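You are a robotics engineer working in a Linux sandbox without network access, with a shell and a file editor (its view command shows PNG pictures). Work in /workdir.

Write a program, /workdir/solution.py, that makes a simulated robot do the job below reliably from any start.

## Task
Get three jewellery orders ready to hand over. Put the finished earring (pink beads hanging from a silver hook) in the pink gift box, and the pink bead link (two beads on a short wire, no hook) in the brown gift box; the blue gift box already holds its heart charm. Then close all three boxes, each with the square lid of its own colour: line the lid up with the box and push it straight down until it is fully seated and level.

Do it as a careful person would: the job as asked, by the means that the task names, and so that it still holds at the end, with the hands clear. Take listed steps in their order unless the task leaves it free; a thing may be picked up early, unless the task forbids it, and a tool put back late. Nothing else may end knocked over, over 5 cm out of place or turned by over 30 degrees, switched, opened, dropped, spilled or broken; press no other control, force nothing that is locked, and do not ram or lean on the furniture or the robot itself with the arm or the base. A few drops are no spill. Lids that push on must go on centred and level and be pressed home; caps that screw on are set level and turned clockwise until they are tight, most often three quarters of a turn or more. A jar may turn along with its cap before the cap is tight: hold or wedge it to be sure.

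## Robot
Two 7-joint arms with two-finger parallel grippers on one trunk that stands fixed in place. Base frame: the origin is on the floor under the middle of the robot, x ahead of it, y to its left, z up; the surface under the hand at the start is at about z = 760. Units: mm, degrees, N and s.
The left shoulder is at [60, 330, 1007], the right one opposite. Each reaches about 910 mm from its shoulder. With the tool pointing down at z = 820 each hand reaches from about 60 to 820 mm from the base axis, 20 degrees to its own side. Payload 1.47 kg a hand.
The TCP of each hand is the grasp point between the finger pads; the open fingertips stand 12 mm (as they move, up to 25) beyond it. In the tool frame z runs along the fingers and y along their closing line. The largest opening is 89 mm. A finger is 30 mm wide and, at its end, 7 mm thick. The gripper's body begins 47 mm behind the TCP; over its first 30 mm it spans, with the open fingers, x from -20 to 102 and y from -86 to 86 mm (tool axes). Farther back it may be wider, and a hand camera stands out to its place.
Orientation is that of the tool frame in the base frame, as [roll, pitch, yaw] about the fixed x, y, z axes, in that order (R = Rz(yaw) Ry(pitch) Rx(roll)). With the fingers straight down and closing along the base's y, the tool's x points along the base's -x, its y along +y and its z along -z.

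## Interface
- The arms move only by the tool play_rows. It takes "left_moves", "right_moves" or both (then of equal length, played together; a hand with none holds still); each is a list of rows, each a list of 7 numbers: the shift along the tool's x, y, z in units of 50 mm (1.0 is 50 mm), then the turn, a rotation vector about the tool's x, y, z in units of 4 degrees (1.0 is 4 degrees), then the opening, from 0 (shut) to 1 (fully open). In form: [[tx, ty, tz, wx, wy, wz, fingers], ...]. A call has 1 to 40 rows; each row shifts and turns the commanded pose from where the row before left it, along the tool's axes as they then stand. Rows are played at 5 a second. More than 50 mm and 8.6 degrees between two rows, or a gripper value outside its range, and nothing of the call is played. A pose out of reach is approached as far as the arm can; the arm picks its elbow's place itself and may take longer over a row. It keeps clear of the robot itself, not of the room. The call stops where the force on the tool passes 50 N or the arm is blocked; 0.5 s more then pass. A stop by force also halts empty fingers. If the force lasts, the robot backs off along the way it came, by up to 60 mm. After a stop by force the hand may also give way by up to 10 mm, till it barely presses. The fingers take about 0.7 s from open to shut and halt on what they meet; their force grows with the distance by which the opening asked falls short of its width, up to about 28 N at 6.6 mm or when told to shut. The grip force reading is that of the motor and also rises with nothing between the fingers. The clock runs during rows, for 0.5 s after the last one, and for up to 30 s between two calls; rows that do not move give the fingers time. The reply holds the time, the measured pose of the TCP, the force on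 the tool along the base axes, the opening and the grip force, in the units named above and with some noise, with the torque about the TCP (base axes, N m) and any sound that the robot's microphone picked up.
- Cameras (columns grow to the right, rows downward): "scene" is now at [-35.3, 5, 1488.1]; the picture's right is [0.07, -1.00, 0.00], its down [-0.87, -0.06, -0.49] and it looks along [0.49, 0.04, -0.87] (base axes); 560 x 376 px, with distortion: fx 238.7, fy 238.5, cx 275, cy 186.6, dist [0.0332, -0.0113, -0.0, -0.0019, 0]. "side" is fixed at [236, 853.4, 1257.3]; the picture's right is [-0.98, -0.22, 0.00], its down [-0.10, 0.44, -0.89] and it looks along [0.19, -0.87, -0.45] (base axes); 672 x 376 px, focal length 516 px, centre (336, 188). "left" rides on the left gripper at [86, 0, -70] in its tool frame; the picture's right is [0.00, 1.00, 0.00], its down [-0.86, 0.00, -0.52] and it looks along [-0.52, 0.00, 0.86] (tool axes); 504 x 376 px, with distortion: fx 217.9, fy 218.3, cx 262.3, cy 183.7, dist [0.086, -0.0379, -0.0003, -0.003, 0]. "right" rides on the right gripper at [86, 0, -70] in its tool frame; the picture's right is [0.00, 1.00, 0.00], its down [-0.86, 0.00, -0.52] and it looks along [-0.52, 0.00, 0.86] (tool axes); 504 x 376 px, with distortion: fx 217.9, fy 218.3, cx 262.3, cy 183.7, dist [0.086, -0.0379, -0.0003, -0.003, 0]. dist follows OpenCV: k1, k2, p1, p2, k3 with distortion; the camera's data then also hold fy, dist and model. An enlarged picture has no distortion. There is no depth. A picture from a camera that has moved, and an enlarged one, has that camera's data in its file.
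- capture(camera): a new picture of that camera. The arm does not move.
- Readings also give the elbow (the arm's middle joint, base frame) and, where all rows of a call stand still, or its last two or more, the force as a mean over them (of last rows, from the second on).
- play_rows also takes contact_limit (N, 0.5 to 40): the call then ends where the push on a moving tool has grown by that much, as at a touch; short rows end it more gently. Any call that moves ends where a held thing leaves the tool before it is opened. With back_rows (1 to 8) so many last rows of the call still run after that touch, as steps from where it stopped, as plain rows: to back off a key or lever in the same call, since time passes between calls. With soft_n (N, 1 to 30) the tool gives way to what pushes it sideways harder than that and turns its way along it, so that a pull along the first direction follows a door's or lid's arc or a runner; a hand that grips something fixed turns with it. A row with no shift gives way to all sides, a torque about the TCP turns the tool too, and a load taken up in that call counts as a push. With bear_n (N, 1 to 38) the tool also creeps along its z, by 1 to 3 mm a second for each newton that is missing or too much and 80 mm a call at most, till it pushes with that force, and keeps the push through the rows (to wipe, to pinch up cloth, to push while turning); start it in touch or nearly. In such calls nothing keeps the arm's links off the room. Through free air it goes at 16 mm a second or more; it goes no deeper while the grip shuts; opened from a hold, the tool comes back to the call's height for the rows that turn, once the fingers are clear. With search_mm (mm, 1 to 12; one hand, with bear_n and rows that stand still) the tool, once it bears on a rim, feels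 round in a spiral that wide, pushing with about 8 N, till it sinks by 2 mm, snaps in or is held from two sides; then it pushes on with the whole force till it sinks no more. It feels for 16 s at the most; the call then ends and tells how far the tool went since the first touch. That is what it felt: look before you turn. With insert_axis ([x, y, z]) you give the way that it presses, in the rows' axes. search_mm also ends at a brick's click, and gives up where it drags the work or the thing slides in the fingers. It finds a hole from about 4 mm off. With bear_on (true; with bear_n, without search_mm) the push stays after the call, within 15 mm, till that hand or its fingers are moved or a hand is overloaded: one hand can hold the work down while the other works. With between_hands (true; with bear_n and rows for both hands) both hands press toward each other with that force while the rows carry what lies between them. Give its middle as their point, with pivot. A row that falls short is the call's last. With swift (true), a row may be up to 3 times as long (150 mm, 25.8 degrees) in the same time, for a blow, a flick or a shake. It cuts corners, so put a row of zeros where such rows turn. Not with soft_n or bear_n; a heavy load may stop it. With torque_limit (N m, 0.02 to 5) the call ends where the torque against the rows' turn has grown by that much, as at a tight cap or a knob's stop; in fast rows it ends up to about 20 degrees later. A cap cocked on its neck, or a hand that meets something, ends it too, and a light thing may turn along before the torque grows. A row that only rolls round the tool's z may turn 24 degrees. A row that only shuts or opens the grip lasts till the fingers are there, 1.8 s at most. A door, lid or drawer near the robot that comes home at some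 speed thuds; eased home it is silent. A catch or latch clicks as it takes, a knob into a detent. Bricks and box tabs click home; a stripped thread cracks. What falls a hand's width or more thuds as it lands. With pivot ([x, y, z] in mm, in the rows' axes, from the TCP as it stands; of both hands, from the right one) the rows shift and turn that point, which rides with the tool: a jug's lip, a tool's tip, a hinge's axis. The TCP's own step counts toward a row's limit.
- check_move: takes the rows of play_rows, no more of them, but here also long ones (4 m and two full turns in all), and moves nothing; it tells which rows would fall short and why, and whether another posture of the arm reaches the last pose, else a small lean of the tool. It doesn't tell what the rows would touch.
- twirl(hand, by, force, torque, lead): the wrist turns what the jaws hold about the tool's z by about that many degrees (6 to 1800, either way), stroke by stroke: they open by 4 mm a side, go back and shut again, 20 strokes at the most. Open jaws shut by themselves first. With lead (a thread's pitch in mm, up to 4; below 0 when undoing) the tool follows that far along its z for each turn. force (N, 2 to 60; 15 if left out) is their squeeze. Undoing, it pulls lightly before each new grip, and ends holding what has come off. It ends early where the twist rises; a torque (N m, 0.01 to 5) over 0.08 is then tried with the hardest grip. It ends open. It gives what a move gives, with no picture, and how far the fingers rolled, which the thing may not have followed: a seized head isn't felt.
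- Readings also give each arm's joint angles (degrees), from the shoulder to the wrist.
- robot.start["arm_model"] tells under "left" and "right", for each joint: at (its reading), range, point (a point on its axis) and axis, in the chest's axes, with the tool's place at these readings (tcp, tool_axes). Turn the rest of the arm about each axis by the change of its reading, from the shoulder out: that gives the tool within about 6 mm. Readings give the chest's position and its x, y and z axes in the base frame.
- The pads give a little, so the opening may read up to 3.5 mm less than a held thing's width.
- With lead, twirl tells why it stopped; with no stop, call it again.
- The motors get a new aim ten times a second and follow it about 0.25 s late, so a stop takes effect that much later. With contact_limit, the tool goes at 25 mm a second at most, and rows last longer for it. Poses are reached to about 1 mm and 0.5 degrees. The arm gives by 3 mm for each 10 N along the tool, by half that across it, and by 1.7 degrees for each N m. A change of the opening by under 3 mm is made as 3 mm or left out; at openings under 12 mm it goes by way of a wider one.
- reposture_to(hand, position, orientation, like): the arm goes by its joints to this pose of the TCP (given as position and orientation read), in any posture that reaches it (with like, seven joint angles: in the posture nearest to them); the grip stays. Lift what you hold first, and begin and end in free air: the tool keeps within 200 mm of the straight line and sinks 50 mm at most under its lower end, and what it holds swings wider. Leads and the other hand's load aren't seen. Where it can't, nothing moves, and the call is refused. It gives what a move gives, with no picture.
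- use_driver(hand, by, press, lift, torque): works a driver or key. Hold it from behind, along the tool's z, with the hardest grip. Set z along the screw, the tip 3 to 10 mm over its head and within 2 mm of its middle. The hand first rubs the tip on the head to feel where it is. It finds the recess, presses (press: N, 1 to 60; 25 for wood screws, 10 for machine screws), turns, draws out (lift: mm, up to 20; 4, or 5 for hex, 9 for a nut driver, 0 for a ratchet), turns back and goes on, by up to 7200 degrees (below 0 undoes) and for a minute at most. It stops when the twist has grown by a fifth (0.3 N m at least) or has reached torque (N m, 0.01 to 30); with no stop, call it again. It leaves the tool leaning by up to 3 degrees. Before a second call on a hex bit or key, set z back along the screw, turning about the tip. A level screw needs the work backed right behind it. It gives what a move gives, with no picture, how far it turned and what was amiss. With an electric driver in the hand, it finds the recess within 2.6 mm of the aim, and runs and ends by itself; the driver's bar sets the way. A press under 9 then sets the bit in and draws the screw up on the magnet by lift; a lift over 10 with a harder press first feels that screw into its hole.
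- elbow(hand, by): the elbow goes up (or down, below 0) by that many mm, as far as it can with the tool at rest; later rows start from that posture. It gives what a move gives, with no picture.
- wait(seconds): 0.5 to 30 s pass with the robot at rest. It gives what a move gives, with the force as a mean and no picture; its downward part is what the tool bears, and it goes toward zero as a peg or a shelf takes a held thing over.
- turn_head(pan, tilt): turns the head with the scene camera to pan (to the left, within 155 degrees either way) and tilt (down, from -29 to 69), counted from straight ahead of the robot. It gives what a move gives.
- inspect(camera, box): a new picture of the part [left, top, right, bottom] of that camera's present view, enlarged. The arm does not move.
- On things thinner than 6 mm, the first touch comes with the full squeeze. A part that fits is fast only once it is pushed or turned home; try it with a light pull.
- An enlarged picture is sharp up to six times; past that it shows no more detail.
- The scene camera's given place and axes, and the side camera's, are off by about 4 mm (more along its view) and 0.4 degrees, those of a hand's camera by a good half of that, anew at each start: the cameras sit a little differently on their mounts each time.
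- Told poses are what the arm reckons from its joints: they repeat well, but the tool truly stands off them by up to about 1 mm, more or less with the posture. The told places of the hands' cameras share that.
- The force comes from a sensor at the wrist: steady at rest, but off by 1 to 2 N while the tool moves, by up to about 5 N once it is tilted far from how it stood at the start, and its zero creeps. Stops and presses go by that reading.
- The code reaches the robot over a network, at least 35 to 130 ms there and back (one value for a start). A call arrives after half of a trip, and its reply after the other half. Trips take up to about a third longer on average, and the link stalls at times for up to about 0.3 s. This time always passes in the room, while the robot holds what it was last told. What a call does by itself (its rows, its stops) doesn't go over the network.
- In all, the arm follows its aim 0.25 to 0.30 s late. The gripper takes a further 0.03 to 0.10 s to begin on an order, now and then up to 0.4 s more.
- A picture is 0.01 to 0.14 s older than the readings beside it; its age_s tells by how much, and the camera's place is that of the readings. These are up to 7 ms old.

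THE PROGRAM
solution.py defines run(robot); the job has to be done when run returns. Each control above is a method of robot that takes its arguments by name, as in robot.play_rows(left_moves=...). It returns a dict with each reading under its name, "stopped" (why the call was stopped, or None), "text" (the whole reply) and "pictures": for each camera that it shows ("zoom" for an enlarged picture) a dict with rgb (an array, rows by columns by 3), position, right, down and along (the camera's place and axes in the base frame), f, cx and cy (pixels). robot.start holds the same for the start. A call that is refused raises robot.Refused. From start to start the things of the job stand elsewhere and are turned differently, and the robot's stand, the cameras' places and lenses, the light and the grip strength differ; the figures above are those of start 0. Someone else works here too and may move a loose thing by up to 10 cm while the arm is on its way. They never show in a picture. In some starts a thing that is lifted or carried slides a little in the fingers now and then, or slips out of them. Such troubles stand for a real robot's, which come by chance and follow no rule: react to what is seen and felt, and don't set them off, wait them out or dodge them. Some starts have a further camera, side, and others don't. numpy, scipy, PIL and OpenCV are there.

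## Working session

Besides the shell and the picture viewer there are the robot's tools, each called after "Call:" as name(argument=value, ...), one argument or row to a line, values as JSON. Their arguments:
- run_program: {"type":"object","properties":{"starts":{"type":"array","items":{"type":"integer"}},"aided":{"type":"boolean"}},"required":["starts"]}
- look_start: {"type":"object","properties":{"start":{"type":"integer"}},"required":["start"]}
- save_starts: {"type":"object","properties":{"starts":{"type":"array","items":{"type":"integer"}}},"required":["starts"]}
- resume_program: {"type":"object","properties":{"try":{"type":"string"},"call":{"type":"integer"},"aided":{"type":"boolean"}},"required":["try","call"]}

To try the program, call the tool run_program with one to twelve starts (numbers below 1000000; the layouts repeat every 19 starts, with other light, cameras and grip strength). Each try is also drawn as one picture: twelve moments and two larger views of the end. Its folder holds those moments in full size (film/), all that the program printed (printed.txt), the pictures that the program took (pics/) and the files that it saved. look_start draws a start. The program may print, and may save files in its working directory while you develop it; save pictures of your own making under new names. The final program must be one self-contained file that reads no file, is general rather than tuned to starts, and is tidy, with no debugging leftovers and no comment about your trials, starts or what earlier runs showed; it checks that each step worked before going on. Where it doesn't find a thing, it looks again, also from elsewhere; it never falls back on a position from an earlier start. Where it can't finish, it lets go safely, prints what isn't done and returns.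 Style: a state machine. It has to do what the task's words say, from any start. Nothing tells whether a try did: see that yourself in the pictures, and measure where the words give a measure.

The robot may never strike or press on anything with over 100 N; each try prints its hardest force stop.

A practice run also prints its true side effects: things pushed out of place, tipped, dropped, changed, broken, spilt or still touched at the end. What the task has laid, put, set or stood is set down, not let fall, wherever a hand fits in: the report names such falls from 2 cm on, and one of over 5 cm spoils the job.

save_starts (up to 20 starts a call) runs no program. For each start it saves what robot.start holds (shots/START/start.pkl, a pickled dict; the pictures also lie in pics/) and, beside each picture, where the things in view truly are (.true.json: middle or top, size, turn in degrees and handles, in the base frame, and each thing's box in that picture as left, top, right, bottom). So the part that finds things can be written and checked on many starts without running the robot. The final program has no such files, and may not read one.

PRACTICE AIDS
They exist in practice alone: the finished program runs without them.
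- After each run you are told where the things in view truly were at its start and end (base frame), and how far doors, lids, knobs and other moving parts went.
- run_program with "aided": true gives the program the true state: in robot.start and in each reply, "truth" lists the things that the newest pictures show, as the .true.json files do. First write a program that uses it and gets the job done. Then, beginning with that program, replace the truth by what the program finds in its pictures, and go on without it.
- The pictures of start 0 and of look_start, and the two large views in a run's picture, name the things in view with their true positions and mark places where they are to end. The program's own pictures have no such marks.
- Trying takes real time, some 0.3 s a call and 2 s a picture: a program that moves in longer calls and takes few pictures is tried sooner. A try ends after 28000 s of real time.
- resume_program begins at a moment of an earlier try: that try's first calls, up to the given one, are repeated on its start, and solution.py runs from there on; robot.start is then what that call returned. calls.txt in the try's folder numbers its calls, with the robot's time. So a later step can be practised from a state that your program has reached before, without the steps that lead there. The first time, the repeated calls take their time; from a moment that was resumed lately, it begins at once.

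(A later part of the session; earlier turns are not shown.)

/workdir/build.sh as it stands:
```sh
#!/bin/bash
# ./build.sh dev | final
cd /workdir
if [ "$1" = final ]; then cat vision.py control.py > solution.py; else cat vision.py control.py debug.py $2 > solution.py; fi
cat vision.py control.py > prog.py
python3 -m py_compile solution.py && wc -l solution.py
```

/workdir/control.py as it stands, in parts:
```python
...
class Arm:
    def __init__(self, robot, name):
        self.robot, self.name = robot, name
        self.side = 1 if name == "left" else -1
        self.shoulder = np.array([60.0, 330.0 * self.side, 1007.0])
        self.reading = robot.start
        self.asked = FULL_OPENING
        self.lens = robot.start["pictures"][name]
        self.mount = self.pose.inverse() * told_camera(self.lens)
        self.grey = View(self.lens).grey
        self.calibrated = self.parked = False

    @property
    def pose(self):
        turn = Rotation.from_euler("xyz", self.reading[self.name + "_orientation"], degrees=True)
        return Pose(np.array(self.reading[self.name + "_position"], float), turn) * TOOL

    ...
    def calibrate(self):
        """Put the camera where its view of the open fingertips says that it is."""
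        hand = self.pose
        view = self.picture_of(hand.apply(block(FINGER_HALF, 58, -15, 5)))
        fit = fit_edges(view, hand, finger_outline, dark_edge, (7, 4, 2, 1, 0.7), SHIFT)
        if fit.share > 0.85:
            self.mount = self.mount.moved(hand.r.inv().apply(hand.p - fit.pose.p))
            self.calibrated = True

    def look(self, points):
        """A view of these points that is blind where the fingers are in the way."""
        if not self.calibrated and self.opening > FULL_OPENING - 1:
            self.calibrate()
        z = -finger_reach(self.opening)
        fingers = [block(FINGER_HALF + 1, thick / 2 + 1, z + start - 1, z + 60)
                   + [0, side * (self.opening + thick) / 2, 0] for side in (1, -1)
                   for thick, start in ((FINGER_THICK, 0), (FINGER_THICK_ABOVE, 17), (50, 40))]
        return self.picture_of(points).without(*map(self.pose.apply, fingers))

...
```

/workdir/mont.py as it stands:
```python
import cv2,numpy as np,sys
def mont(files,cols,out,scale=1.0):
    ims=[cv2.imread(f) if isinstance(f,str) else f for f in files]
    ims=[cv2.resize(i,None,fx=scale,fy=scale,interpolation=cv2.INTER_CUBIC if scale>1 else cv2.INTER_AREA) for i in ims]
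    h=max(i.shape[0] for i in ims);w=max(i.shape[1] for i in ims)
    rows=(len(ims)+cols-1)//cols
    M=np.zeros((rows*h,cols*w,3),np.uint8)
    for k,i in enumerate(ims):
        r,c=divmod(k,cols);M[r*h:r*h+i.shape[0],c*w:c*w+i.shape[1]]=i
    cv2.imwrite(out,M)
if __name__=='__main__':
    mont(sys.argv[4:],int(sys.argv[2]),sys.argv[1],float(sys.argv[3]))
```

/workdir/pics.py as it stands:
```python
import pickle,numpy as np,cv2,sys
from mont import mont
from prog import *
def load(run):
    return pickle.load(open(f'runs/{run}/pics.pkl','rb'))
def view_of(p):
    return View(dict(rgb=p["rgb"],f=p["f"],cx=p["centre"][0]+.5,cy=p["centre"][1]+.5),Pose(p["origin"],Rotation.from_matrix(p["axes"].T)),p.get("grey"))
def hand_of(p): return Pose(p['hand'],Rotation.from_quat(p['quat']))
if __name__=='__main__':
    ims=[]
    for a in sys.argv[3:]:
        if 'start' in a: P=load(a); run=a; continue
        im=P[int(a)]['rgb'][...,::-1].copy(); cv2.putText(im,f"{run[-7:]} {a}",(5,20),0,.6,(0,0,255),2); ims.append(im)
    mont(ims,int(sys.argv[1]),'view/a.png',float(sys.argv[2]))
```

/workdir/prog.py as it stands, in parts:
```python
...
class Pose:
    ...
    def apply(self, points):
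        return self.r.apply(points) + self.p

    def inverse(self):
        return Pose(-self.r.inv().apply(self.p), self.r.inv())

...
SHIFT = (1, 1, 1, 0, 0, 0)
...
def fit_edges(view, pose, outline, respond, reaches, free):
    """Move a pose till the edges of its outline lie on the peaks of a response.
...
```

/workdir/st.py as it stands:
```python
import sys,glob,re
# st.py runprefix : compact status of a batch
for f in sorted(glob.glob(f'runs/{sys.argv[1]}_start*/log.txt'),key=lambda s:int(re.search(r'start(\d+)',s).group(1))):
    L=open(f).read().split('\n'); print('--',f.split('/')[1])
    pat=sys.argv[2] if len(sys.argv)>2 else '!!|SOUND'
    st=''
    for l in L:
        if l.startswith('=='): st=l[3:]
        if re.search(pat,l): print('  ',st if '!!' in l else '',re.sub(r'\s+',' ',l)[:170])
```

View /workdir/view/a.png

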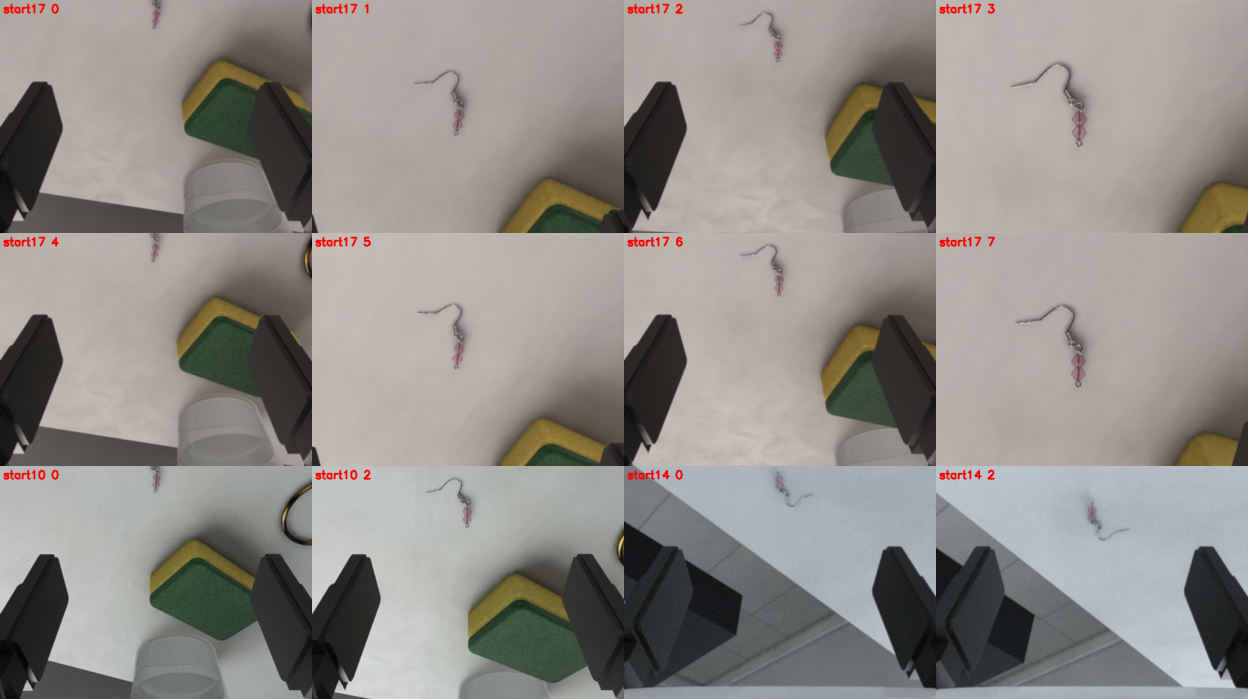

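```bash
cd /workdir; cat > t25.py <<'EOF'
import glob,sys
from pics import *
for f in sorted(glob.glob('runs/0[12]*_start*/pics.pkl')):
    P=pickle.load(open(f,'rb'))
    for arm in ('left','right'):
        out=[]
        for p in P:
            if 'calibrate' in p['names'] and p['arm']==arm:
                v=view_of(p); hand=hand_of(p)
                fit = fit_edges(v, hand, finger_outline, dark_edge, (7, 4, 2, 1, 0.7), SHIFT)
                m=hand.inverse().apply(v.origin)+hand.r.inv().apply(hand.p - fit.pose.p)
                out.append((fit.share,m))
        if len(out)>1:
            print(f.split('/')[1],arm,' | '.join('%.2f %s'%(s,(m-out[-1][1]).round(1)) for s,m in out))
EOF
python3 t25.py
```

```text
013_start1 left 0.82 [ 0. -0. -0.] | 0.90 [0. 0. 0.]
013_start1 right 0.82 [0. 0. 0.] | 0.82 [0. 0. 0.] | 0.90 [0. 0. 0.]
013_start15 right 0.82 [ 0. -0. -0.] | 0.90 [0. 0. 0.]
013_start16 left 0.78 [-0.  0. -0.] | 0.90 [0. 0. 0.]
013_start2 right 0.82 [-0.1 -0.  -0. ] | 0.90 [0. 0. 0.]
017_start10 right 0.84 [ 0.2  0.  -0.3] | 0.82 [ 0.2  0.  -0.4] | 0.88 [0. 0. 0.]
017_start12 left 0.84 [-0. -0.  0.] | 0.84 [-0. -0.  0.] | 0.90 [0. 0. 0.]
022_start10 right 0.84 [ 0.2  0.  -0.4] | 0.82 [ 0.2  0.  -0.3] | 0.86 [0. 0. 0.]
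022_start14 right 0.52 [-3.4 -2.5  4.4] | 0.90 [0. 0. 0.]
022_start17 right 0.66 [0.1 0.1 0.1] | 0.80 [ 0.  -0.  -0.1] | 0.70 [-0.   0.   0.1] | 0.88 [0. 0. 0.]
```

```bash
cd /workdir; python3 - <<'EOF'
s=open('control.py').read()
def rep(a,b):
    global s
    assert s.count(a)==1,(s.count(a),a)
    s=s.replace(a,b)
rep("        self.calibrated = self.parked = False\n","        self.match = 0.62           # the fit that a new calibration has to beat\n        self.parked = False\n")
rep("        if fit.share > 0.85:\n","        if fit.share > self.match:\n")
rep("            self.calibrated = True\n","            self.match = fit.share\n")
rep("        if not self.calibrated and self.opening","        if self.match < 0.85 and self.opening")
open('control.py','w').write(s)
s=open('debug.py').read()
s=s.replace("self.calibrated","round(self.match,2)")
open('debug.py','w').write(s)
EOF
./build.sh dev; for r in 012 013 014 015 016 017 022; do python3 st.py $r "left the tool|slipped" | grep -B1 -v "^--" | cut -c1-200; done
```

```text
1381 solution.py
-- 013_start1
     96.2 play l n=1 pos=[373.4, 123.0, 821.1] rpy=[0.0, -0.1, 97.9] F=[0.1, 0.0, 0.0] T=[0.0, 0.03, 0.0] op=0.0/20.5 j7=-47.2 stopped in row 1 (left hand): the held thing le
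   put_jewel ['link'] !! setback the left arm was stopped: stopped in row 1 (left hand): the held thing left the tool; the commanded pose is now the measured one
--
-- 013_start7
     164.5 play l n=7 pos=[576.2, 118.5, 820.7] rpy=[0.1, 0.0, 1.5] F=[0.4, 0.1, 0.0] T=[-0.01, 0.06, 0.01] op=73.0/0.1 j7=-162.0 stopped in row 7 (left hand): the held thing
   align_lid ['blue'] !! setback the left arm was stopped: stopped in row 7 (left hand): the held thing left the tool; the commanded pose is now the measured one
-- 017_start0
     134.1 play r n=2 pos=[345.4, -160.5, 780.2] rpy=[0.2, 0.0, -20.0] F=[0.1, 0.3, 0.4] T=[-0.03, 0.0, 0.01] op=73.9/2.1 j=-67,29,91,153,-51,39,-93 stopped in row 2 (right h
--
-- 017_start10
     142.6 play r n=2 pos=[447.0, 43.4, 780.9] rpy=[-0.2, 0.3, -30.8] F=[-0.1, 0.3, -0.1] T=[-0.04, -0.01, 0.0] op=72.9/0.1 j=-6,46,57,110,-49,53,-74 stopped in row 2 (right 
     246.3 play l n=3 pos=[362.4, 341.4, 784.2] rpy=[-0.1, 0.4, 27.8] F=[-0.4, -0.2, -0.2] T=[0.05, -0.04, 0.0] op=74.1/3.3 j=-107,51,95,157,-68,56,-106 stopped in row 1 (lef
   pick_lid ['blue'] !! setback the left arm was stopped: stopped in row 1 (left hand): the held thing left the tool; the commanded pose is now the measured one
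-- 022_start6
     103.1 play l n=2 pos=[509.8, -76.8, 780.9] rpy=[0.0, 0.1, 148.0] F=[-0.3, 0.1, -0.3] T=[-0.03, -0.04, 0.01] op=74.1/1.2 j=-111,-45,146,92,30,53,-8 stopped in row 2 (left
--
-- 022_start17
     212.9 play l n=2 pos=[408.8, 376.2, 781.2] rpy=[-0.1, 0.0, 30.0] F=[-0.4, 0.1, 0.3] T=[-0.01, -0.05, 0.0] op=73.7/0.3 j=-100,54,88,147,-70,60,-109 stopped in row 2 (left
```

Call:
run_program(
  starts=[20,23,24,26,27,28,30,32,35,38,39,45],
)

```text
start 20: the program ran to its end; ended at 244 s after 191 calls; force stops 1, the hardest at 50 N; side effects: none; picture: runs/023_start20/film.png
truly, at the start (base frame, mm): gift box middle [379.0, 83.0, 773.0], turned -172.0 degrees; gift box middle [491.0, -14.0, 773.0], turned -89.0 degrees; gift box lid middle [498.0, -112.0, 766.0], turned 118.0 degrees; gift box lid middle [364.0, -8.0, 766.0], turned 87.0 degrees; gift box lid middle [420.0, 494.0, 766.0], turned 90.0 degrees; gift box middle [480.0, 160.0, 773.0], turned -90.0 degrees; heart charm middle [489.0, 160.0, 762.0], turned -90.0 degrees; round-nose pliers handle middle [582.0, -5.0, 766.0], turned to -0.0 degrees (shut 0.0, open 15.0); round-nose pliers middle [607.0, -1.0, 766.0], turned -90.0 degrees; sorting dish middle [650.0, -150.0, 772.0], turned -90.0 degrees; sorting dish middle [630.0, 430.0, 772.0], turned -90.0 degrees
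truly, at the end (base frame, mm): gift box middle [379.0, 83.0, 773.0], turned -172.0 degrees; gift box middle [493.0, -13.0, 773.0], turned -89.0 degrees; gift box lid middle [493.0, -13.0, 781.0], turned 90.0 degrees; gift box lid middle [364.0, -8.0, 766.0], turned 87.0 degrees; gift box lid middle [480.0, 159.0, 781.0], turned 0.0 degrees; gift box middle [480.0, 159.0, 773.0], turned -90.0 degrees; kitchen scale tare button middle [574.0, 665.0, 779.0], slid to -0.0 (shut 0.0, open 2.0); sponge middle [630.0, -430.0, 776.0]; sorting dish middle [630.0, 430.0, 772.0], turned -90.0 degrees; water jug middle [680.0, -575.0, 832.0], turned -70.0 degrees
truly, parts that move: round-nose pliers handle turns from 0 (shut) to 15 (open) degrees: -0 at the start, -0 to -0 on the way, -0 at the end; kitchen scale tare button slides from 0 (shut) to 2 (open) mm: -0 at the start, -0 to -0 on the way, -0 at the end; cleaner time key slides from 0 (shut) to 2 (open) mm: -0 at the start, -0 to -0 on the way, -0 at the end; flat-nose pliers handle turns from 0 (shut) to 24 (open) degrees: -0 at the start, -0 to -0 on the way, -0 at the end; bead drop turns from -125 (shut) to 125 (open) degrees: -60.6 at the start, -71 to -12.9 on the way, -41 at the end; hook eye turns from 0 (shut) to 70 (open) degrees: -0 at the start, -0 to -0 on the way, -0 at the end
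link: the fingers did not close on the beads
link: the fingers did not close on the beads
link: the fingers did not close on the beads
link: the fingers did not close on the beads
Not done: the link is not in its box.
Not done: the brown box is not closed.

start 23: the program ran to its end; ended at 209 s after 160 calls; force stops 0; side effects: none; picture: runs/023_start23/film.png
truly, at the start (base frame, mm): bead link middle [523.0, 31.0, 763.0], turned -62.0 degrees; gift box middle [469.0, -85.0, 773.0], turned 144.0 degrees; gift box middle [564.0, -234.0, 773.0], turned -78.0 degrees; gift box lid middle [565.0, -336.0, 766.0], turned -6.0 degrees; gift box lid middle [572.0, -111.0, 766.0], turned -82.0 degrees; gift box lid middle [601.0, 485.0, 766.0], turned 33.0 degrees; gift box middle [530.0, 110.0, 773.0], turned -90.0 degrees; heart charm middle [539.0, 110.0, 762.0], turned -90.0 degrees; bead drop middle [438.0, -340.0, 763.0], turned to -60.6 degrees (shut -125.0, open 125.0); round-nose pliers handle middle [632.0, -55.0, 766.0], turned to -0.0 degrees (shut 0.0, open 15.0); round-nose pliers middle [657.0, -52.0, 766.0], turned -90.0 degrees; sorting dish middle [700.0, -200.0, 772.0], turned -90.0 degrees; sorting dish middle [680.0, 380.0, 772.0], turned -90.0 degrees; steel bangle middle [750.0, -285.0, 762.0], turned -90.0 degrees
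truly, at the end (base frame, mm): bead link middle [468.0, -85.0, 765.0], turned -35.0 degrees; gift box middle [468.0, -84.0, 773.0], turned 144.0 degrees; gift box middle [564.0, -234.0, 773.0], turned -78.0 degrees; gift box lid middle [564.0, -234.0, 781.0], turned 12.0 degrees; gift box lid middle [468.0, -84.0, 781.0], turned 54.0 degrees; gift box lid middle [530.0, 110.0, 781.0], turned -90.0 degrees; gift box middle [530.0, 109.0, 773.0], turned -90.0 degrees
truly, parts that move: bead drop turns from -125 (shut) to 125 (open) degrees: -60.6 at the start, -67.4 to -60.6 on the way, -62.8 at the end; round-nose pliers handle turns from 0 (shut) to 15 (open) degrees: -0 at the start, -0 to -0 on the way, -0 at the end; kitchen scale tare button slides from 0 (shut) to 2 (open) mm: -0 at the start, -0 to -0 on the way, -0 at the end; flat-nose pliers handle turns from 0 (shut) to 24 (open) degrees: -0 at the start, -0 to -0 on the way, -0 at the end; top drawer unit drawer slides from 0 (shut) to 455 (open) mm: 0 at the start, 0 to 0 on the way, 0 at the end; cleaner time key slides from 0 (shut) to 2 (open) mm: -0 at the start, -0 to -0 on the way, -0 at the end
Both pieces are packed and all three boxes are closed.

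start 24: the program ran to its end; ended at 230 s after 161 calls; force stops 0; side effects: none; picture: runs/023_start24/film.png
truly, at the start (base frame, mm): gift box middle [342.0, 95.0, 773.0], turned -124.0 degrees; gift box middle [458.0, -1.0, 773.0], turned 100.0 degrees; gift box lid middle [485.0, -352.0, 766.0], turned 143.0 degrees; gift box lid middle [337.0, -167.0, 766.0], turned 28.0 degrees; gift box lid middle [377.0, 266.0, 766.0], turned -5.0 degrees; gift box middle [480.0, 110.0, 773.0], turned -90.0 degrees; heart charm middle [489.0, 110.0, 762.0], turned -90.0 degrees; round-nose pliers handle middle [582.0, -55.0, 766.0], turned to -0.0 degrees (shut 0.0, open 15.0); round-nose pliers middle [607.0, -52.0, 766.0], turned -90.0 degrees; sorting dish middle [630.0, 380.0, 772.0], turned -90.0 degrees; sorting dish middle [650.0, -200.0, 772.0], turned -90.0 degrees; flat-nose pliers handle middle [784.0, 25.0, 764.0], turned to -0.0 degrees (shut 0.0, open 24.0)
truly, at the end (base frame, mm): gift box middle [342.0, 96.0, 773.0], turned -124.0 degrees; gift box middle [459.0, -2.0, 773.0], turned 100.0 degrees; gift box lid middle [458.0, -2.0, 781.0], turned -80.0 degrees; gift box lid middle [342.0, 96.0, 781.0], turned 55.0 degrees; gift box lid middle [481.0, 110.0, 781.0], turned -90.0 degrees; gift box middle [480.0, 110.0, 773.0], turned -90.0 degrees; kitchen scale tare button middle [574.0, 615.0, 779.0], slid to -0.0 (shut 0.0, open 2.0); sponge middle [630.0, -480.0, 776.0]
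truly, parts that move: round-nose pliers handle turns from 0 (shut) to 15 (open) degrees: -0 at the start, -0 to -0 on the way, -0 at the end; flat-nose pliers handle turns from 0 (shut) to 24 (open) degrees: -0 at the start, -0 to -0 on the way, -0 at the end; kitchen scale tare button slides from 0 (shut) to 2 (open) mm: -0 at the start, -0 to -0 on the way, -0 at the end; cleaner time key slides from 0 (shut) to 2 (open) mm: -0 at the start, -0 to -0 on the way, -0 at the end; cleaner lid turns from 0 (shut) to 100 (open) degrees: -0 at the start, -0 to -0 on the way, -0 at the end; bead drop turns from -125 (shut) to 125 (open) degrees: -60.6 at the start, -60.6 to -15.7 on the way, -49.5 at the end; pin end turns from 0 (shut) to 85 (open) degrees: -0 at the start, -0 to -0 on the way, -0 at the end; pin end turns from 0 (shut) to 85 (open) degrees: -0 at the start, -0 to -0 on the way, -0 at the end
Both pieces are packed and all three boxes are closed.

start 26: the program ran to its end; ended at 209 s after 153 calls; force stops 0; side effects: none; picture: runs/023_start26/film.png
truly, at the start (base frame, mm): bead link middle [591.0, -3.0, 763.0], turned 20.0 degrees; gift box middle [433.0, -281.0, 773.0], turned 170.0 degrees; gift box middle [578.0, -257.0, 773.0], turned -131.0 degrees; gift box lid middle [504.0, -387.0, 766.0], turned 135.0 degrees; gift box lid middle [540.0, -138.0, 766.0], turned -66.0 degrees; gift box lid middle [560.0, 251.0, 766.0], turned 34.0 degrees; gift box middle [530.0, 110.0, 773.0], turned -90.0 degrees; heart charm middle [539.0, 110.0, 762.0], turned -90.0 degrees; round-nose pliers handle middle [632.0, -55.0, 766.0], turned to -0.0 degrees (shut 0.0, open 15.0); round-nose pliers middle [657.0, -52.0,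 766.0], turned -90.0 degrees; sponge middle [680.0, -480.0, 776.0]; brass bangle middle [720.0, -370.0, 762.0], turned -90.0 degrees; sorting dish middle [700.0, -200.0, 772.0], turned -90.0 degrees; steel bangle middle [750.0, -285.0, 762.0], turned -90.0 degrees; water jug middle [730.0, -625.0, 832.0], turned -70.0 degrees
truly, at the end (base frame, mm): gift box middle [434.0, -281.0, 773.0], turned 170.0 degrees; gift box middle [578.0, -257.0, 773.0], turned -130.0 degrees; gift box lid middle [578.0, -257.0, 781.0], turned 139.0 degrees; gift box lid middle [434.0, -281.0, 781.0], turned 170.0 degrees; gift box lid middle [530.0, 109.0, 781.0], turned 0.0 degrees; gift box middle [530.0, 109.0, 773.0], turned -90.0 degrees
truly, parts that move: round-nose pliers handle turns from 0 (shut) to 15 (open) degrees: -0 at the start, -0 to -0 on the way, -0 at the end; kitchen scale tare button slides from 0 (shut) to 2 (open) mm: -0 at the start, -0 to -0 on the way, -0 at the end; flat-nose pliers handle turns from 0 (shut) to 24 (open) degrees: -0 at the start, -0 to -0 on the way, -0 at the end; cleaner time key slides from 0 (shut) to 2 (open) mm: -0 at the start, -0 to -0 on the way, -0 at the end; cleaner start key slides from 0 (shut) to 2 (open) mm: -0 at the start, -0 to -0 on the way, -0 at the end; cleaner lid turns from 0 (shut) to 100 (open) degrees: -0 at the start, -0 to -0 on the way, -0 at the end; bead drop turns from -125 (shut) to 125 (open) degrees: -43.9 at the start, -59.9 to -43.5 on the way, -55.2 at the end
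Both pieces are packed and all three boxes are closed.

start 27: the program ran to its end; ended at 233 s after 162 calls; force stops 0; side effects: none; picture: runs/023_start27/film.png
truly, at the start (base frame, mm): gift box middle [514.0, -100.0, 773.0], turned -87.0 degrees; gift box middle [611.0, -122.0, 773.0], turned -20.0 degrees; gift box lid middle [575.0, -401.0, 766.0], turned 58.0 degrees; gift box lid middle [542.0, -269.0, 766.0], turned -177.0 degrees; gift box lid middle [505.0, 181.0, 766.0], turned 118.0 degrees; gift box middle [580.0, 60.0, 773.0], turned -90.0 degrees; kitchen scale tare button middle [674.0, 565.0, 779.0], slid to -0.0 (shut 0.0, open 2.0); sorting dish middle [750.0, -250.0, 772.0], turned -90.0 degrees; round-nose pliers handle middle [682.0, -105.0, 766.0], turned to -0.0 degrees (shut 0.0, open 15.0); round-nose pliers middle [707.0, -102.0, 766.0], turned -90.0 degrees; brass bangle middle [770.0, -420.0, 762.0], turned -90.0 degrees; sponge middle [730.0, -530.0, 776.0]
truly, at the end (base frame, mm): gift box middle [513.0, -100.0, 773.0], turned -87.0 degrees; gift box middle [610.0, -121.0, 773.0], turned -20.0 degrees; gift box lid middle [611.0, -121.0, 781.0], turned 70.0 degrees; gift box lid middle [513.0, -101.0, 781.0], turned -87.0 degrees; gift box lid middle [581.0, 60.0, 781.0], turned 90.0 degrees; gift box middle [580.0, 59.0, 773.0], turned -90.0 degrees
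truly, parts that move: kitchen scale tare button slides from 0 (shut) to 2 (open) mm: -0 at the start, -0 to -0 on the way, -0 at the end; round-nose pliers handle turns from 0 (shut) to 15 (open) degrees: -0 at the start, -0 to -0 on the way, -0 at the end; bead drop turns from -125 (shut) to 125 (open) degrees: -60.6 at the start, -70.3 to -60.6 on the way, -67.5 at the end; cleaner time key slides from 0 (shut) to 2 (open) mm: -0 at the start, -0 to -0 on the way, -0 at the end; cleaner start key slides from 0 (shut) to 2 (open) mm: -0 at the start, -0 to -0 on the way, -0 at the end; top drawer unit drawer slides from 0 (shut) to 455 (open) mm: 0 at the start, 0 to 0 on the way, 0 at the end; cleaner lid turns from 0 (shut) to 100 (open) degrees: -0 at the start, -0 to -0 on the way, -0 at the end; flat-nose pliers handle turns from 0 (shut) to 24 (open) degrees: -0 at the start, -0 to -0 on the way, -0 at the end
Both pieces are packed and all three boxes are closed.

start 28: the program ran to its end; ended at 284 s after 199 calls; force stops 0; side effects: none; picture: runs/023_start28/film.png
truly, at the start (base frame, mm): gift box middle [483.0, -109.0, 773.0], turned 165.0 degrees; gift box middle [475.0, 80.0, 773.0], turned -61.0 degrees; gift box lid middle [634.0, -26.0, 766.0], turned -11.0 degrees; gift box lid middle [472.0, -212.0, 766.0], turned -105.0 degrees; gift box lid middle [613.0, 420.0, 766.0], turned 3.0 degrees; gift box middle [580.0, 110.0, 773.0], turned -90.0 degrees; heart charm middle [589.0, 110.0, 762.0], turned -90.0 degrees; round-nose pliers handle middle [682.0, -55.0, 766.0], turned to -0.0 degrees (shut 0.0, open 15.0); round-nose pliers middle [707.0, -52.0, 766.0], turned -90.0 degrees; sorting dish middle [750.0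, -200.0, 772.0], turned -90.0 degrees; sorting dish middle [730.0, 380.0, 772.0], turned -90.0 degrees
truly, at the end (base frame, mm): gift box middle [483.0, -108.0, 773.0], turned 165.0 degrees; gift box middle [474.0, 80.0, 773.0], turned -61.0 degrees; gift box lid middle [475.0, 81.0, 781.0], turned -61.0 degrees; gift box lid middle [483.0, -108.0, 781.0], turned -105.0 degrees; gift box lid middle [580.0, 110.0, 781.0], turned -90.0 degrees; gift box middle [580.0, 110.0, 773.0], turned -90.0 degrees
truly, parts that move: round-nose pliers handle turns from 0 (shut) to 15 (open) degrees: -0 at the start, -0 to -0 on the way, -0 at the end; flat-nose pliers handle turns from 0 (shut) to 24 (open) degrees: -0 at the start, -0 to -0 on the way, -0 at the end; cleaner time key slides from 0 (shut) to 2 (open) mm: -0 at the start, -0 to -0 on the way, -0 at the end; cleaner start key slides from 0 (shut) to 2 (open) mm: -0 at the start, -0 to -0 on the way, -0 at the end; top drawer unit drawer slides from 0 (shut) to 455 (open) mm: 0 at the start, 0 to 0 on the way, 0 at the end; bead drop turns from -125 (shut) to 125 (open) degrees: -60.6 at the start, -60.6 to -14.8 on the way, -43 at the end; kitchen scale tare button slides from 0 (shut) to 2 (open) mm: -0 at the start, -0 to -0 on the way, -0 at the end
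link: the brown box can't be measured
Both pieces are packed and all three boxes are closed.

start 30: the program ran to its end; ended at 230 s after 159 calls; force stops 0; side effects: none; picture: runs/023_start30/film.png
truly, at the start (base frame, mm): gift box middle [356.0, -111.0, 773.0], turned 22.0 degrees; gift box middle [473.0, -60.0, 773.0], turned -84.0 degrees; gift box lid middle [480.0, -372.0, 766.0], turned -113.0 degrees; gift box lid middle [347.0, -237.0, 766.0], turned 131.0 degrees; gift box lid middle [575.0, 484.0, 766.0], turned -17.0 degrees; gift box middle [480.0, 110.0, 773.0], turned -90.0 degrees; kitchen scale tare button middle [574.0, 615.0, 779.0], slid to -0.0 (shut 0.0, open 2.0); kitchen scale middle [660.0, 670.0, 769.0], turned -90.0 degrees; sorting dish middle [650.0, -200.0, 772.0], turned -90.0 degrees; round-nose pliers handle middle [582.0, -55.0, 766.0], turned to -0.0 degrees (shut 0.0, open 15.0); round-nose pliers middle [607.0, -52.0, 766.0], turned -90.0 degrees; sorting dish middle [710.0, 470.0, 772.0], turned -90.0 degrees; sorting dish middle [630.0, 380.0, 772.0], turned -90.0 degrees; steel bangle middle [700.0, -285.0, 762.0], turned -90.0 degrees; brass bangle middle [670.0, -370.0, 762.0], turned -90.0 degrees; teardrop pendant mould middle [800.0, 580.0, 764.0], turned -90.0 degrees
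truly, at the end (base frame, mm): gift box middle [357.0, -110.0, 773.0], turned 22.0 degrees; gift box middle [474.0, -59.0, 773.0], turned -84.0 degrees; gift box lid middle [474.0, -59.0, 781.0], turned 6.0 degrees; gift box lid middle [357.0, -110.0, 781.0], turned 112.0 degrees; gift box lid middle [480.0, 110.0, 781.0], turned -90.0 degrees; gift box middle [480.0, 109.0, 773.0], turned -90.0 degrees; kitchen scale tare button middle [574.0, 615.0, 779.0], slid to -0.0 (shut 0.0, open 2.0); sponge middle [630.0, -480.0, 776.0]
truly, parts that move: kitchen scale tare button slides from 0 (shut) to 2 (open) mm: -0 at the start, -0 to -0 on the way, -0 at the end; round-nose pliers handle turns from 0 (shut) to 15 (open) degrees: -0 at the start, -0 to -0 on the way, -0 at the end; bead drop turns from -125 (shut) to 125 (open) degrees: -60.6 at the start, -60.6 to -15.3 on the way, -25.2 at the end; flat-nose pliers handle turns from 0 (shut) to 24 (open) degrees: -0 at the start, -0 to -0 on the way, -0 at the end; hook eye turns from 0 (shut) to 70 (open) degrees: -0 at the start, -0 to -0 on the way, -0 at the end; hook eye turns from 0 (shut) to 70 (open) degrees: -0 at the start, -0 to -0 on the way, -0 at the end; hook eye turns from 0 (shut) to 70 (open) degrees: -0 at the start, -0 to -0 on the way, -0 at the end; resin lamp key slides from 0 (shut) to 2 (open) mm: -0 at the start, -0 to -0 on the way, -0 at the end
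Both pieces are packed and all three boxes are closed.

start 32: the program ran to its end; ended at 242 s after 188 calls; force stops 0; side effects: none; picture: runs/023_start32/film.png
truly, at the start (base frame, mm): gift box middle [389.0, 26.0, 773.0], turned -91.0 degrees; gift box middle [493.0, -4.0, 773.0], turned 80.0 degrees; gift box lid middle [535.0, -248.0, 766.0], turned -6.0 degrees; gift box lid middle [384.0, -107.0, 766.0], turned 162.0 degrees; gift box lid middle [373.0, 312.0, 766.0], turned -153.0 degrees; gift box middle [480.0, 110.0, 773.0], turned -90.0 degrees; heart charm middle [489.0, 110.0, 762.0], turned -90.0 degrees; round-nose pliers handle middle [582.0, -55.0, 766.0], turned to -0.0 degrees (shut 0.0, open 15.0); bead drop middle [598.0, -333.0, 763.0], turned to -60.6 degrees (shut -125.0, open 125.0); round-nose pliers middle [607.0, -52.0, 766.0], turned -90.0 degrees; sorting dish middle [650.0, -200.0, 772.0], turned -90.0 degrees; steel bangle middle [700.0, -285.0, 762.0], turned -90.0 degrees; brass bangle middle [670.0, -370.0, 762.0], turned -90.0 degrees; sorting dish middle [630.0, 380.0, 772.0], turned -90.0 degrees; sponge middle [630.0, -480.0, 776.0]; flat-nose pliers handle middle [784.0, 25.0, 764.0], turned to -0.0 degrees (shut 0.0, open 24.0)
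truly, at the end (base frame, mm): gift box middle [389.0, 24.0, 773.0], turned -91.0 degrees; gift box middle [492.0, -5.0, 773.0], turned 80.0 degrees; gift box lid middle [535.0, -248.0, 766.0], turned -6.0 degrees; gift box lid middle [384.0, -107.0, 766.0], turned 162.0 degrees; gift box lid middle [480.0, 109.0, 781.0], turned 180.0 degrees; gift box middle [480.0, 109.0, 773.0], turned -90.0 degrees; sponge middle [630.0, -480.0, 776.0]
truly, parts that move: round-nose pliers handle turns from 0 (shut) to 15 (open) degrees: -0 at the start, -0 to -0 on the way, -0 at the end; bead drop turns from -125 (shut) to 125 (open) degrees: -60.6 at the start, -60.6 to 52 on the way, -56.3 at the end; flat-nose pliers handle turns from 0 (shut) to 24 (open) degrees: -0 at the start, -0 to -0 on the way, -0 at the end; kitchen scale tare button slides from 0 (shut) to 2 (open) mm: -0 at the start, -0 to -0 on the way, -0 at the end; cleaner time key slides from 0 (shut) to 2 (open) mm: -0 at the start, -0 to -0 on the way, -0 at the end; bottom left findings cabinet drawer slides from 0 (shut) to 117 (open) mm: 0 at the start, 0 to 0 on the way, 0 at the end
earring: it is not to be seen in its box
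earring: it is not what the head camera saw
earring: it is not what the head camera saw
earring: it is not what the head camera saw
link: it is not to be seen in its box
link: it is not what the head camera saw
link: it is not what the head camera saw
link: it is not what the head camera saw
Not done: the earring is not in its box.
Not done: the pink box is not closed.
Not done: the link is not in its box.
Not done: the brown box is not closed.

start 35: the program ran to its end; ended at 231 s after 162 calls; force stops 0; side effects: none; picture: runs/023_start35/film.png
truly, at the start (base frame, mm): gift box middle [269.0, 164.0, 773.0], turned 174.0 degrees; gift box middle [253.0, 57.0, 773.0], turned 113.0 degrees; gift box lid middle [329.0, -269.0, 766.0], turned -11.0 degrees; gift box lid middle [343.0, -167.0, 766.0], turned 175.0 degrees; gift box lid middle [422.0, 306.0, 766.0], turned -180.0 degrees; gift box middle [380.0, 160.0, 773.0], turned -90.0 degrees; heart charm middle [389.0, 160.0, 762.0], turned -90.0 degrees; sorting dish middle [550.0, -150.0, 772.0], turned -90.0 degrees; round-nose pliers handle middle [482.0, -5.0, 766.0], turned to -0.0 degrees (shut 0.0, open 15.0); round-nose pliers middle [507.0, -1.0, 766.0], turned -90.0 degrees; steel bangle middle [600.0, -235.0, 762.0], turned -90.0 degrees; sorting dish middle [530.0, 430.0, 772.0], turned -90.0 degrees; brass bangle middle [570.0, -320.0, 762.0], turned -90.0 degrees; heart charm middle [700.0, -72.0, 770.0], turned 20.0 degrees; heart charm middle [703.0, -22.0, 770.0], turned 25.0 degrees; flat-nose pliers handle middle [684.0, 75.0, 764.0], turned to -0.0 degrees (shut 0.0, open 24.0)
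truly, at the end (base frame, mm): gift box middle [269.0, 165.0, 773.0], turned 174.0 degrees; gift box middle [254.0, 57.0, 773.0], turned 114.0 degrees; gift box lid middle [254.0, 57.0, 781.0], turned 114.0 degrees; gift box lid middle [269.0, 164.0, 781.0], turned 174.0 degrees; gift box lid middle [382.0, 158.0, 781.0], turned 90.0 degrees; gift box middle [381.0, 159.0, 773.0], turned -90.0 degrees; water jug middle [580.0, -575.0, 832.0], turned -70.0 degrees; kitchen scale tare button middle [474.0, 665.0, 779.0], slid to -0.0 (shut 0.0, open 2.0); sponge middle [530.0, -430.0, 776.0]; sorting dish middle [530.0, 430.0, 772.0], turned -90.0 degrees; sorting dish middle [610.0, 520.0, 772.0], turned -90.0 degrees; brass bangle middle [570.0, -320.0, 762.0], turned -90.0 degrees; kitchen scale middle [560.0, 720.0, 769.0], turned -90.0 degrees
truly, parts that move: round-nose pliers handle turns from 0 (shut) to 15 (open) degrees: -0 at the start, -0 to -0 on the way, -0 at the end; flat-nose pliers handle turns from 0 (shut) to 24 (open) degrees: -0 at the start, -0 to -0 on the way, -0 at the end; bead drop turns from -125 (shut) to 125 (open) degrees: -60.6 at the start, -68 to -26.4 on the way, -26.4 at the end; phone side button slides from 0 (shut) to 1 (open) mm: -0 at the start, -0 to -0 on the way, -0 at the end; hook eye turns from 0 (shut) to 70 (open) degrees: -0 at the start, -0 to -0 on the way, -0 at the end; kitchen scale tare button slides from 0 (shut) to 2 (open) mm: -0 at the start, -0 to -0 on the way, -0 at the end
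Both pieces are packed and all three boxes are closed.

start 38: the program ran to its end; ended at 234 s after 164 calls; force stops 0; side effects: none; picture: runs/023_start38/film.png
truly, at the start (base frame, mm): bead link middle [557.0, 374.0, 763.0], turned -149.0 degrees; gift box middle [344.0, -22.0, 773.0], turned -69.0 degrees; bead earring middle [515.0, -305.0, 761.0], turned 114.0 degrees; gift box middle [488.0, -68.0, 773.0], turned 152.0 degrees; gift box lid middle [429.0, -323.0, 766.0], turned 111.0 degrees; gift box lid middle [345.0, -160.0, 766.0], turned 160.0 degrees; gift box lid middle [360.0, 162.0, 766.0], turned 70.0 degrees; gift box middle [480.0, 160.0, 773.0], turned -90.0 degrees; heart charm middle [489.0, 160.0, 762.0], turned -90.0 degrees; bead drop middle [529.0, -296.0, 763.0], turned to -60.6 degrees (shut -125.0, open 125.0); round-nose pliers handle middle [582.0, -5.0, 766.0], turned to -0.0 degrees (shut 0.0, open 15.0); round-nose pliers middle [607.0, -2.0, 766.0], turned -90.0 degrees; sorting dish middle [650.0, -150.0, 772.0], turned -90.0 degrees; brass bangle middle [670.0, -320.0, 762.0], turned -90.0 degrees; steel bangle middle [700.0, -235.0, 762.0], turned -90.0 degrees; sponge middle [630.0, -430.0, 776.0]
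truly, at the end (base frame, mm): bead link middle [344.0, -23.0, 765.0], turned 110.0 degrees; gift box middle [344.0, -22.0, 773.0], turned -69.0 degrees; bead earring middle [509.0, -68.0, 763.0], turned -92.0 degrees; gift box middle [488.0, -68.0, 773.0], turned 151.0 degrees; gift box lid middle [488.0, -68.0, 781.0], turned 151.0 degrees; gift box lid middle [344.0, -23.0, 781.0], turned -160.0 degrees; gift box lid middle [481.0, 160.0, 781.0], turned 0.0 degrees; gift box middle [481.0, 160.0, 773.0], turned -90.0 degrees; sponge middle [630.0, -430.0, 776.0]; sorting dish middle [630.0, 430.0, 772.0], turned -90.0 degrees; water jug middle [680.0, -575.0, 832.0], turned -70.0 degrees
truly, parts that move: bead drop turns from -125 (shut) to 125 (open) degrees: -60.6 at the start, -66.8 to -59.9 on the way, -59.9 at the end; round-nose pliers handle turns from 0 (shut) to 15 (open) degrees: -0 at the start, -0 to -0 on the way, -0 at the end; kitchen scale tare button slides from 0 (shut) to 2 (open) mm: -0 at the start, -0 to -0 on the way, -0 at the end; top drawer unit drawer slides from 0 (shut) to 455 (open) mm: 0 at the start, 0 to 0 on the way, 0 at the end; flat-nose pliers handle turns from 0 (shut) to 24 (open) degrees: -0 at the start, -0 to -0 on the way, -0 at the end
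Both pieces are packed and all three boxes are closed.

start 39: the program ran to its end; ended at 243 s after 168 calls; force stops 0; side effects: none; picture: runs/023_start39/film.png
truly, at the start (base frame, mm): gift box middle [379.0, 83.0, 773.0], turned -172.0 degrees; gift box middle [491.0, -14.0, 773.0], turned -89.0 degrees; gift box lid middle [498.0, -112.0, 766.0], turned 118.0 degrees; gift box lid middle [364.0, -8.0, 766.0], turned 87.0 degrees; gift box lid middle [420.0, 494.0, 766.0], turned 90.0 degrees; gift box middle [480.0, 160.0, 773.0], turned -90.0 degrees; heart charm middle [489.0, 160.0, 762.0], turned -90.0 degrees; round-nose pliers handle middle [582.0, -5.0, 766.0], turned to -0.0 degrees (shut 0.0, open 15.0); round-nose pliers middle [607.0, -2.0, 766.0], turned -90.0 degrees; sorting dish middle [650.0, -150.0, 772.0], turned -90.0 degrees
truly, at the end (base frame, mm): gift box middle [381.0, 82.0, 773.0], turned -172.0 degrees; gift box middle [491.0, -14.0, 773.0], turned -88.0 degrees; gift box lid middle [490.0, -14.0, 781.0], turned -178.0 degrees; gift box lid middle [380.0, 82.0, 781.0], turned 99.0 degrees; gift box lid middle [479.0, 160.0, 781.0], turned 0.0 degrees; gift box middle [479.0, 160.0, 773.0], turned -90.0 degrees; kitchen scale tare button middle [574.0, 665.0, 779.0], slid to -0.0 (shut 0.0, open 2.0); sponge middle [630.0, -430.0, 776.0]; sorting dish middle [630.0, 430.0, 772.0], turned -90.0 degrees; water jug middle [680.0, -575.0, 832.0], turned -70.0 degrees
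truly, parts that move: round-nose pliers handle turns from 0 (shut) to 15 (open) degrees: -0 at the start, -0 to -0 on the way, -0 at the end; kitchen scale tare button slides from 0 (shut) to 2 (open) mm: -0 at the start, -0 to -0 on the way, -0 at the end; flat-nose pliers handle turns from 0 (shut) to 24 (open) degrees: -0 at the start, -0 to -0 on the way, -0 at the end; bead drop turns from -125 (shut) to 125 (open) degrees: -60.6 at the start, -60.6 to -14.5 on the way, -42.3 at the end; hook eye turns from 0 (shut) to 70 (open) degrees: -0 at the start, -0 to -0 on the way, -0 at the end
Both pieces are packed and all three boxes are closed.

start 45: the program ran to its end; ended at 193 s after 151 calls; force stops 0; side effects: none; picture: runs/023_start45/film.png
truly, at the start (base frame, mm): bead link middle [591.0, -3.0, 763.0], turned 20.0 degrees; gift box middle [433.0, -281.0, 773.0], turned 170.0 degrees; gift box middle [578.0, -257.0, 773.0], turned -131.0 degrees; gift box lid middle [504.0, -387.0, 766.0], turned 135.0 degrees; gift box lid middle [540.0, -138.0, 766.0], turned -66.0 degrees; gift box lid middle [560.0, 251.0, 766.0], turned 34.0 degrees; gift box middle [530.0, 110.0, 773.0], turned -90.0 degrees; sponge middle [680.0, -480.0, 776.0]; heart charm middle [539.0, 110.0, 762.0], turned -90.0 degrees; water jug middle [730.0, -625.0, 832.0], turned -70.0 degrees; brass bangle middle [720.0, -370.0, 762.0], turned -90.0 degrees; round-nose pliers handle middle [632.0, -55.0, 766.0], turned to -0.0 degrees (shut 0.0, open 15.0); steel bangle middle [750.0, -285.0, 762.0], turned -90.0 degrees; sorting dish middle [700.0, -200.0, 772.0], turned -90.0 degrees; round-nose pliers middle [657.0, -52.0, 766.0], turned -90.0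 degrees
truly, at the end (base frame, mm): gift box middle [435.0, -281.0, 773.0], turned 171.0 degrees; gift box middle [580.0, -257.0, 773.0], turned -130.0 degrees; gift box lid middle [579.0, -256.0, 781.0], turned 139.0 degrees; gift box lid middle [436.0, -280.0, 781.0], turned -99.0 degrees; gift box lid middle [530.0, 110.0, 781.0], turned 0.0 degrees; gift box middle [530.0, 110.0, 773.0], turned -90.0 degrees; kitchen scale tare button middle [624.0, 615.0, 779.0], slid to -0.0 (shut 0.0, open 2.0)
truly, parts that move: round-nose pliers handle turns from 0 (shut) to 15 (open) degrees: -0 at the start, -0 to -0 on the way, -0 at the end; kitchen scale tare button slides from 0 (shut) to 2 (open) mm: -0 at the start, -0 to -0 on the way, -0 at the end; flat-nose pliers handle turns from 0 (shut) to 24 (open) degrees: -0 at the start, -0 to -0 on the way, -0 at the end; cleaner time key slides from 0 (shut) to 2 (open) mm: -0 at the start, -0 to -0 on the way, -0 at the end; cleaner start key slides from 0 (shut) to 2 (open) mm: -0 at the start, -0 to -0 on the way, -0 at the end; cleaner lid turns from 0 (shut) to 100 (open) degrees: -0 at the start, -0 to -0 on the way, -0 at the end; bead drop turns from -125 (shut) to 125 (open) degrees: -43.9 at the start, -52.9 to -43.7 on the way, -52.4 at the end
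Both pieces are packed and all three boxes are closed.
```

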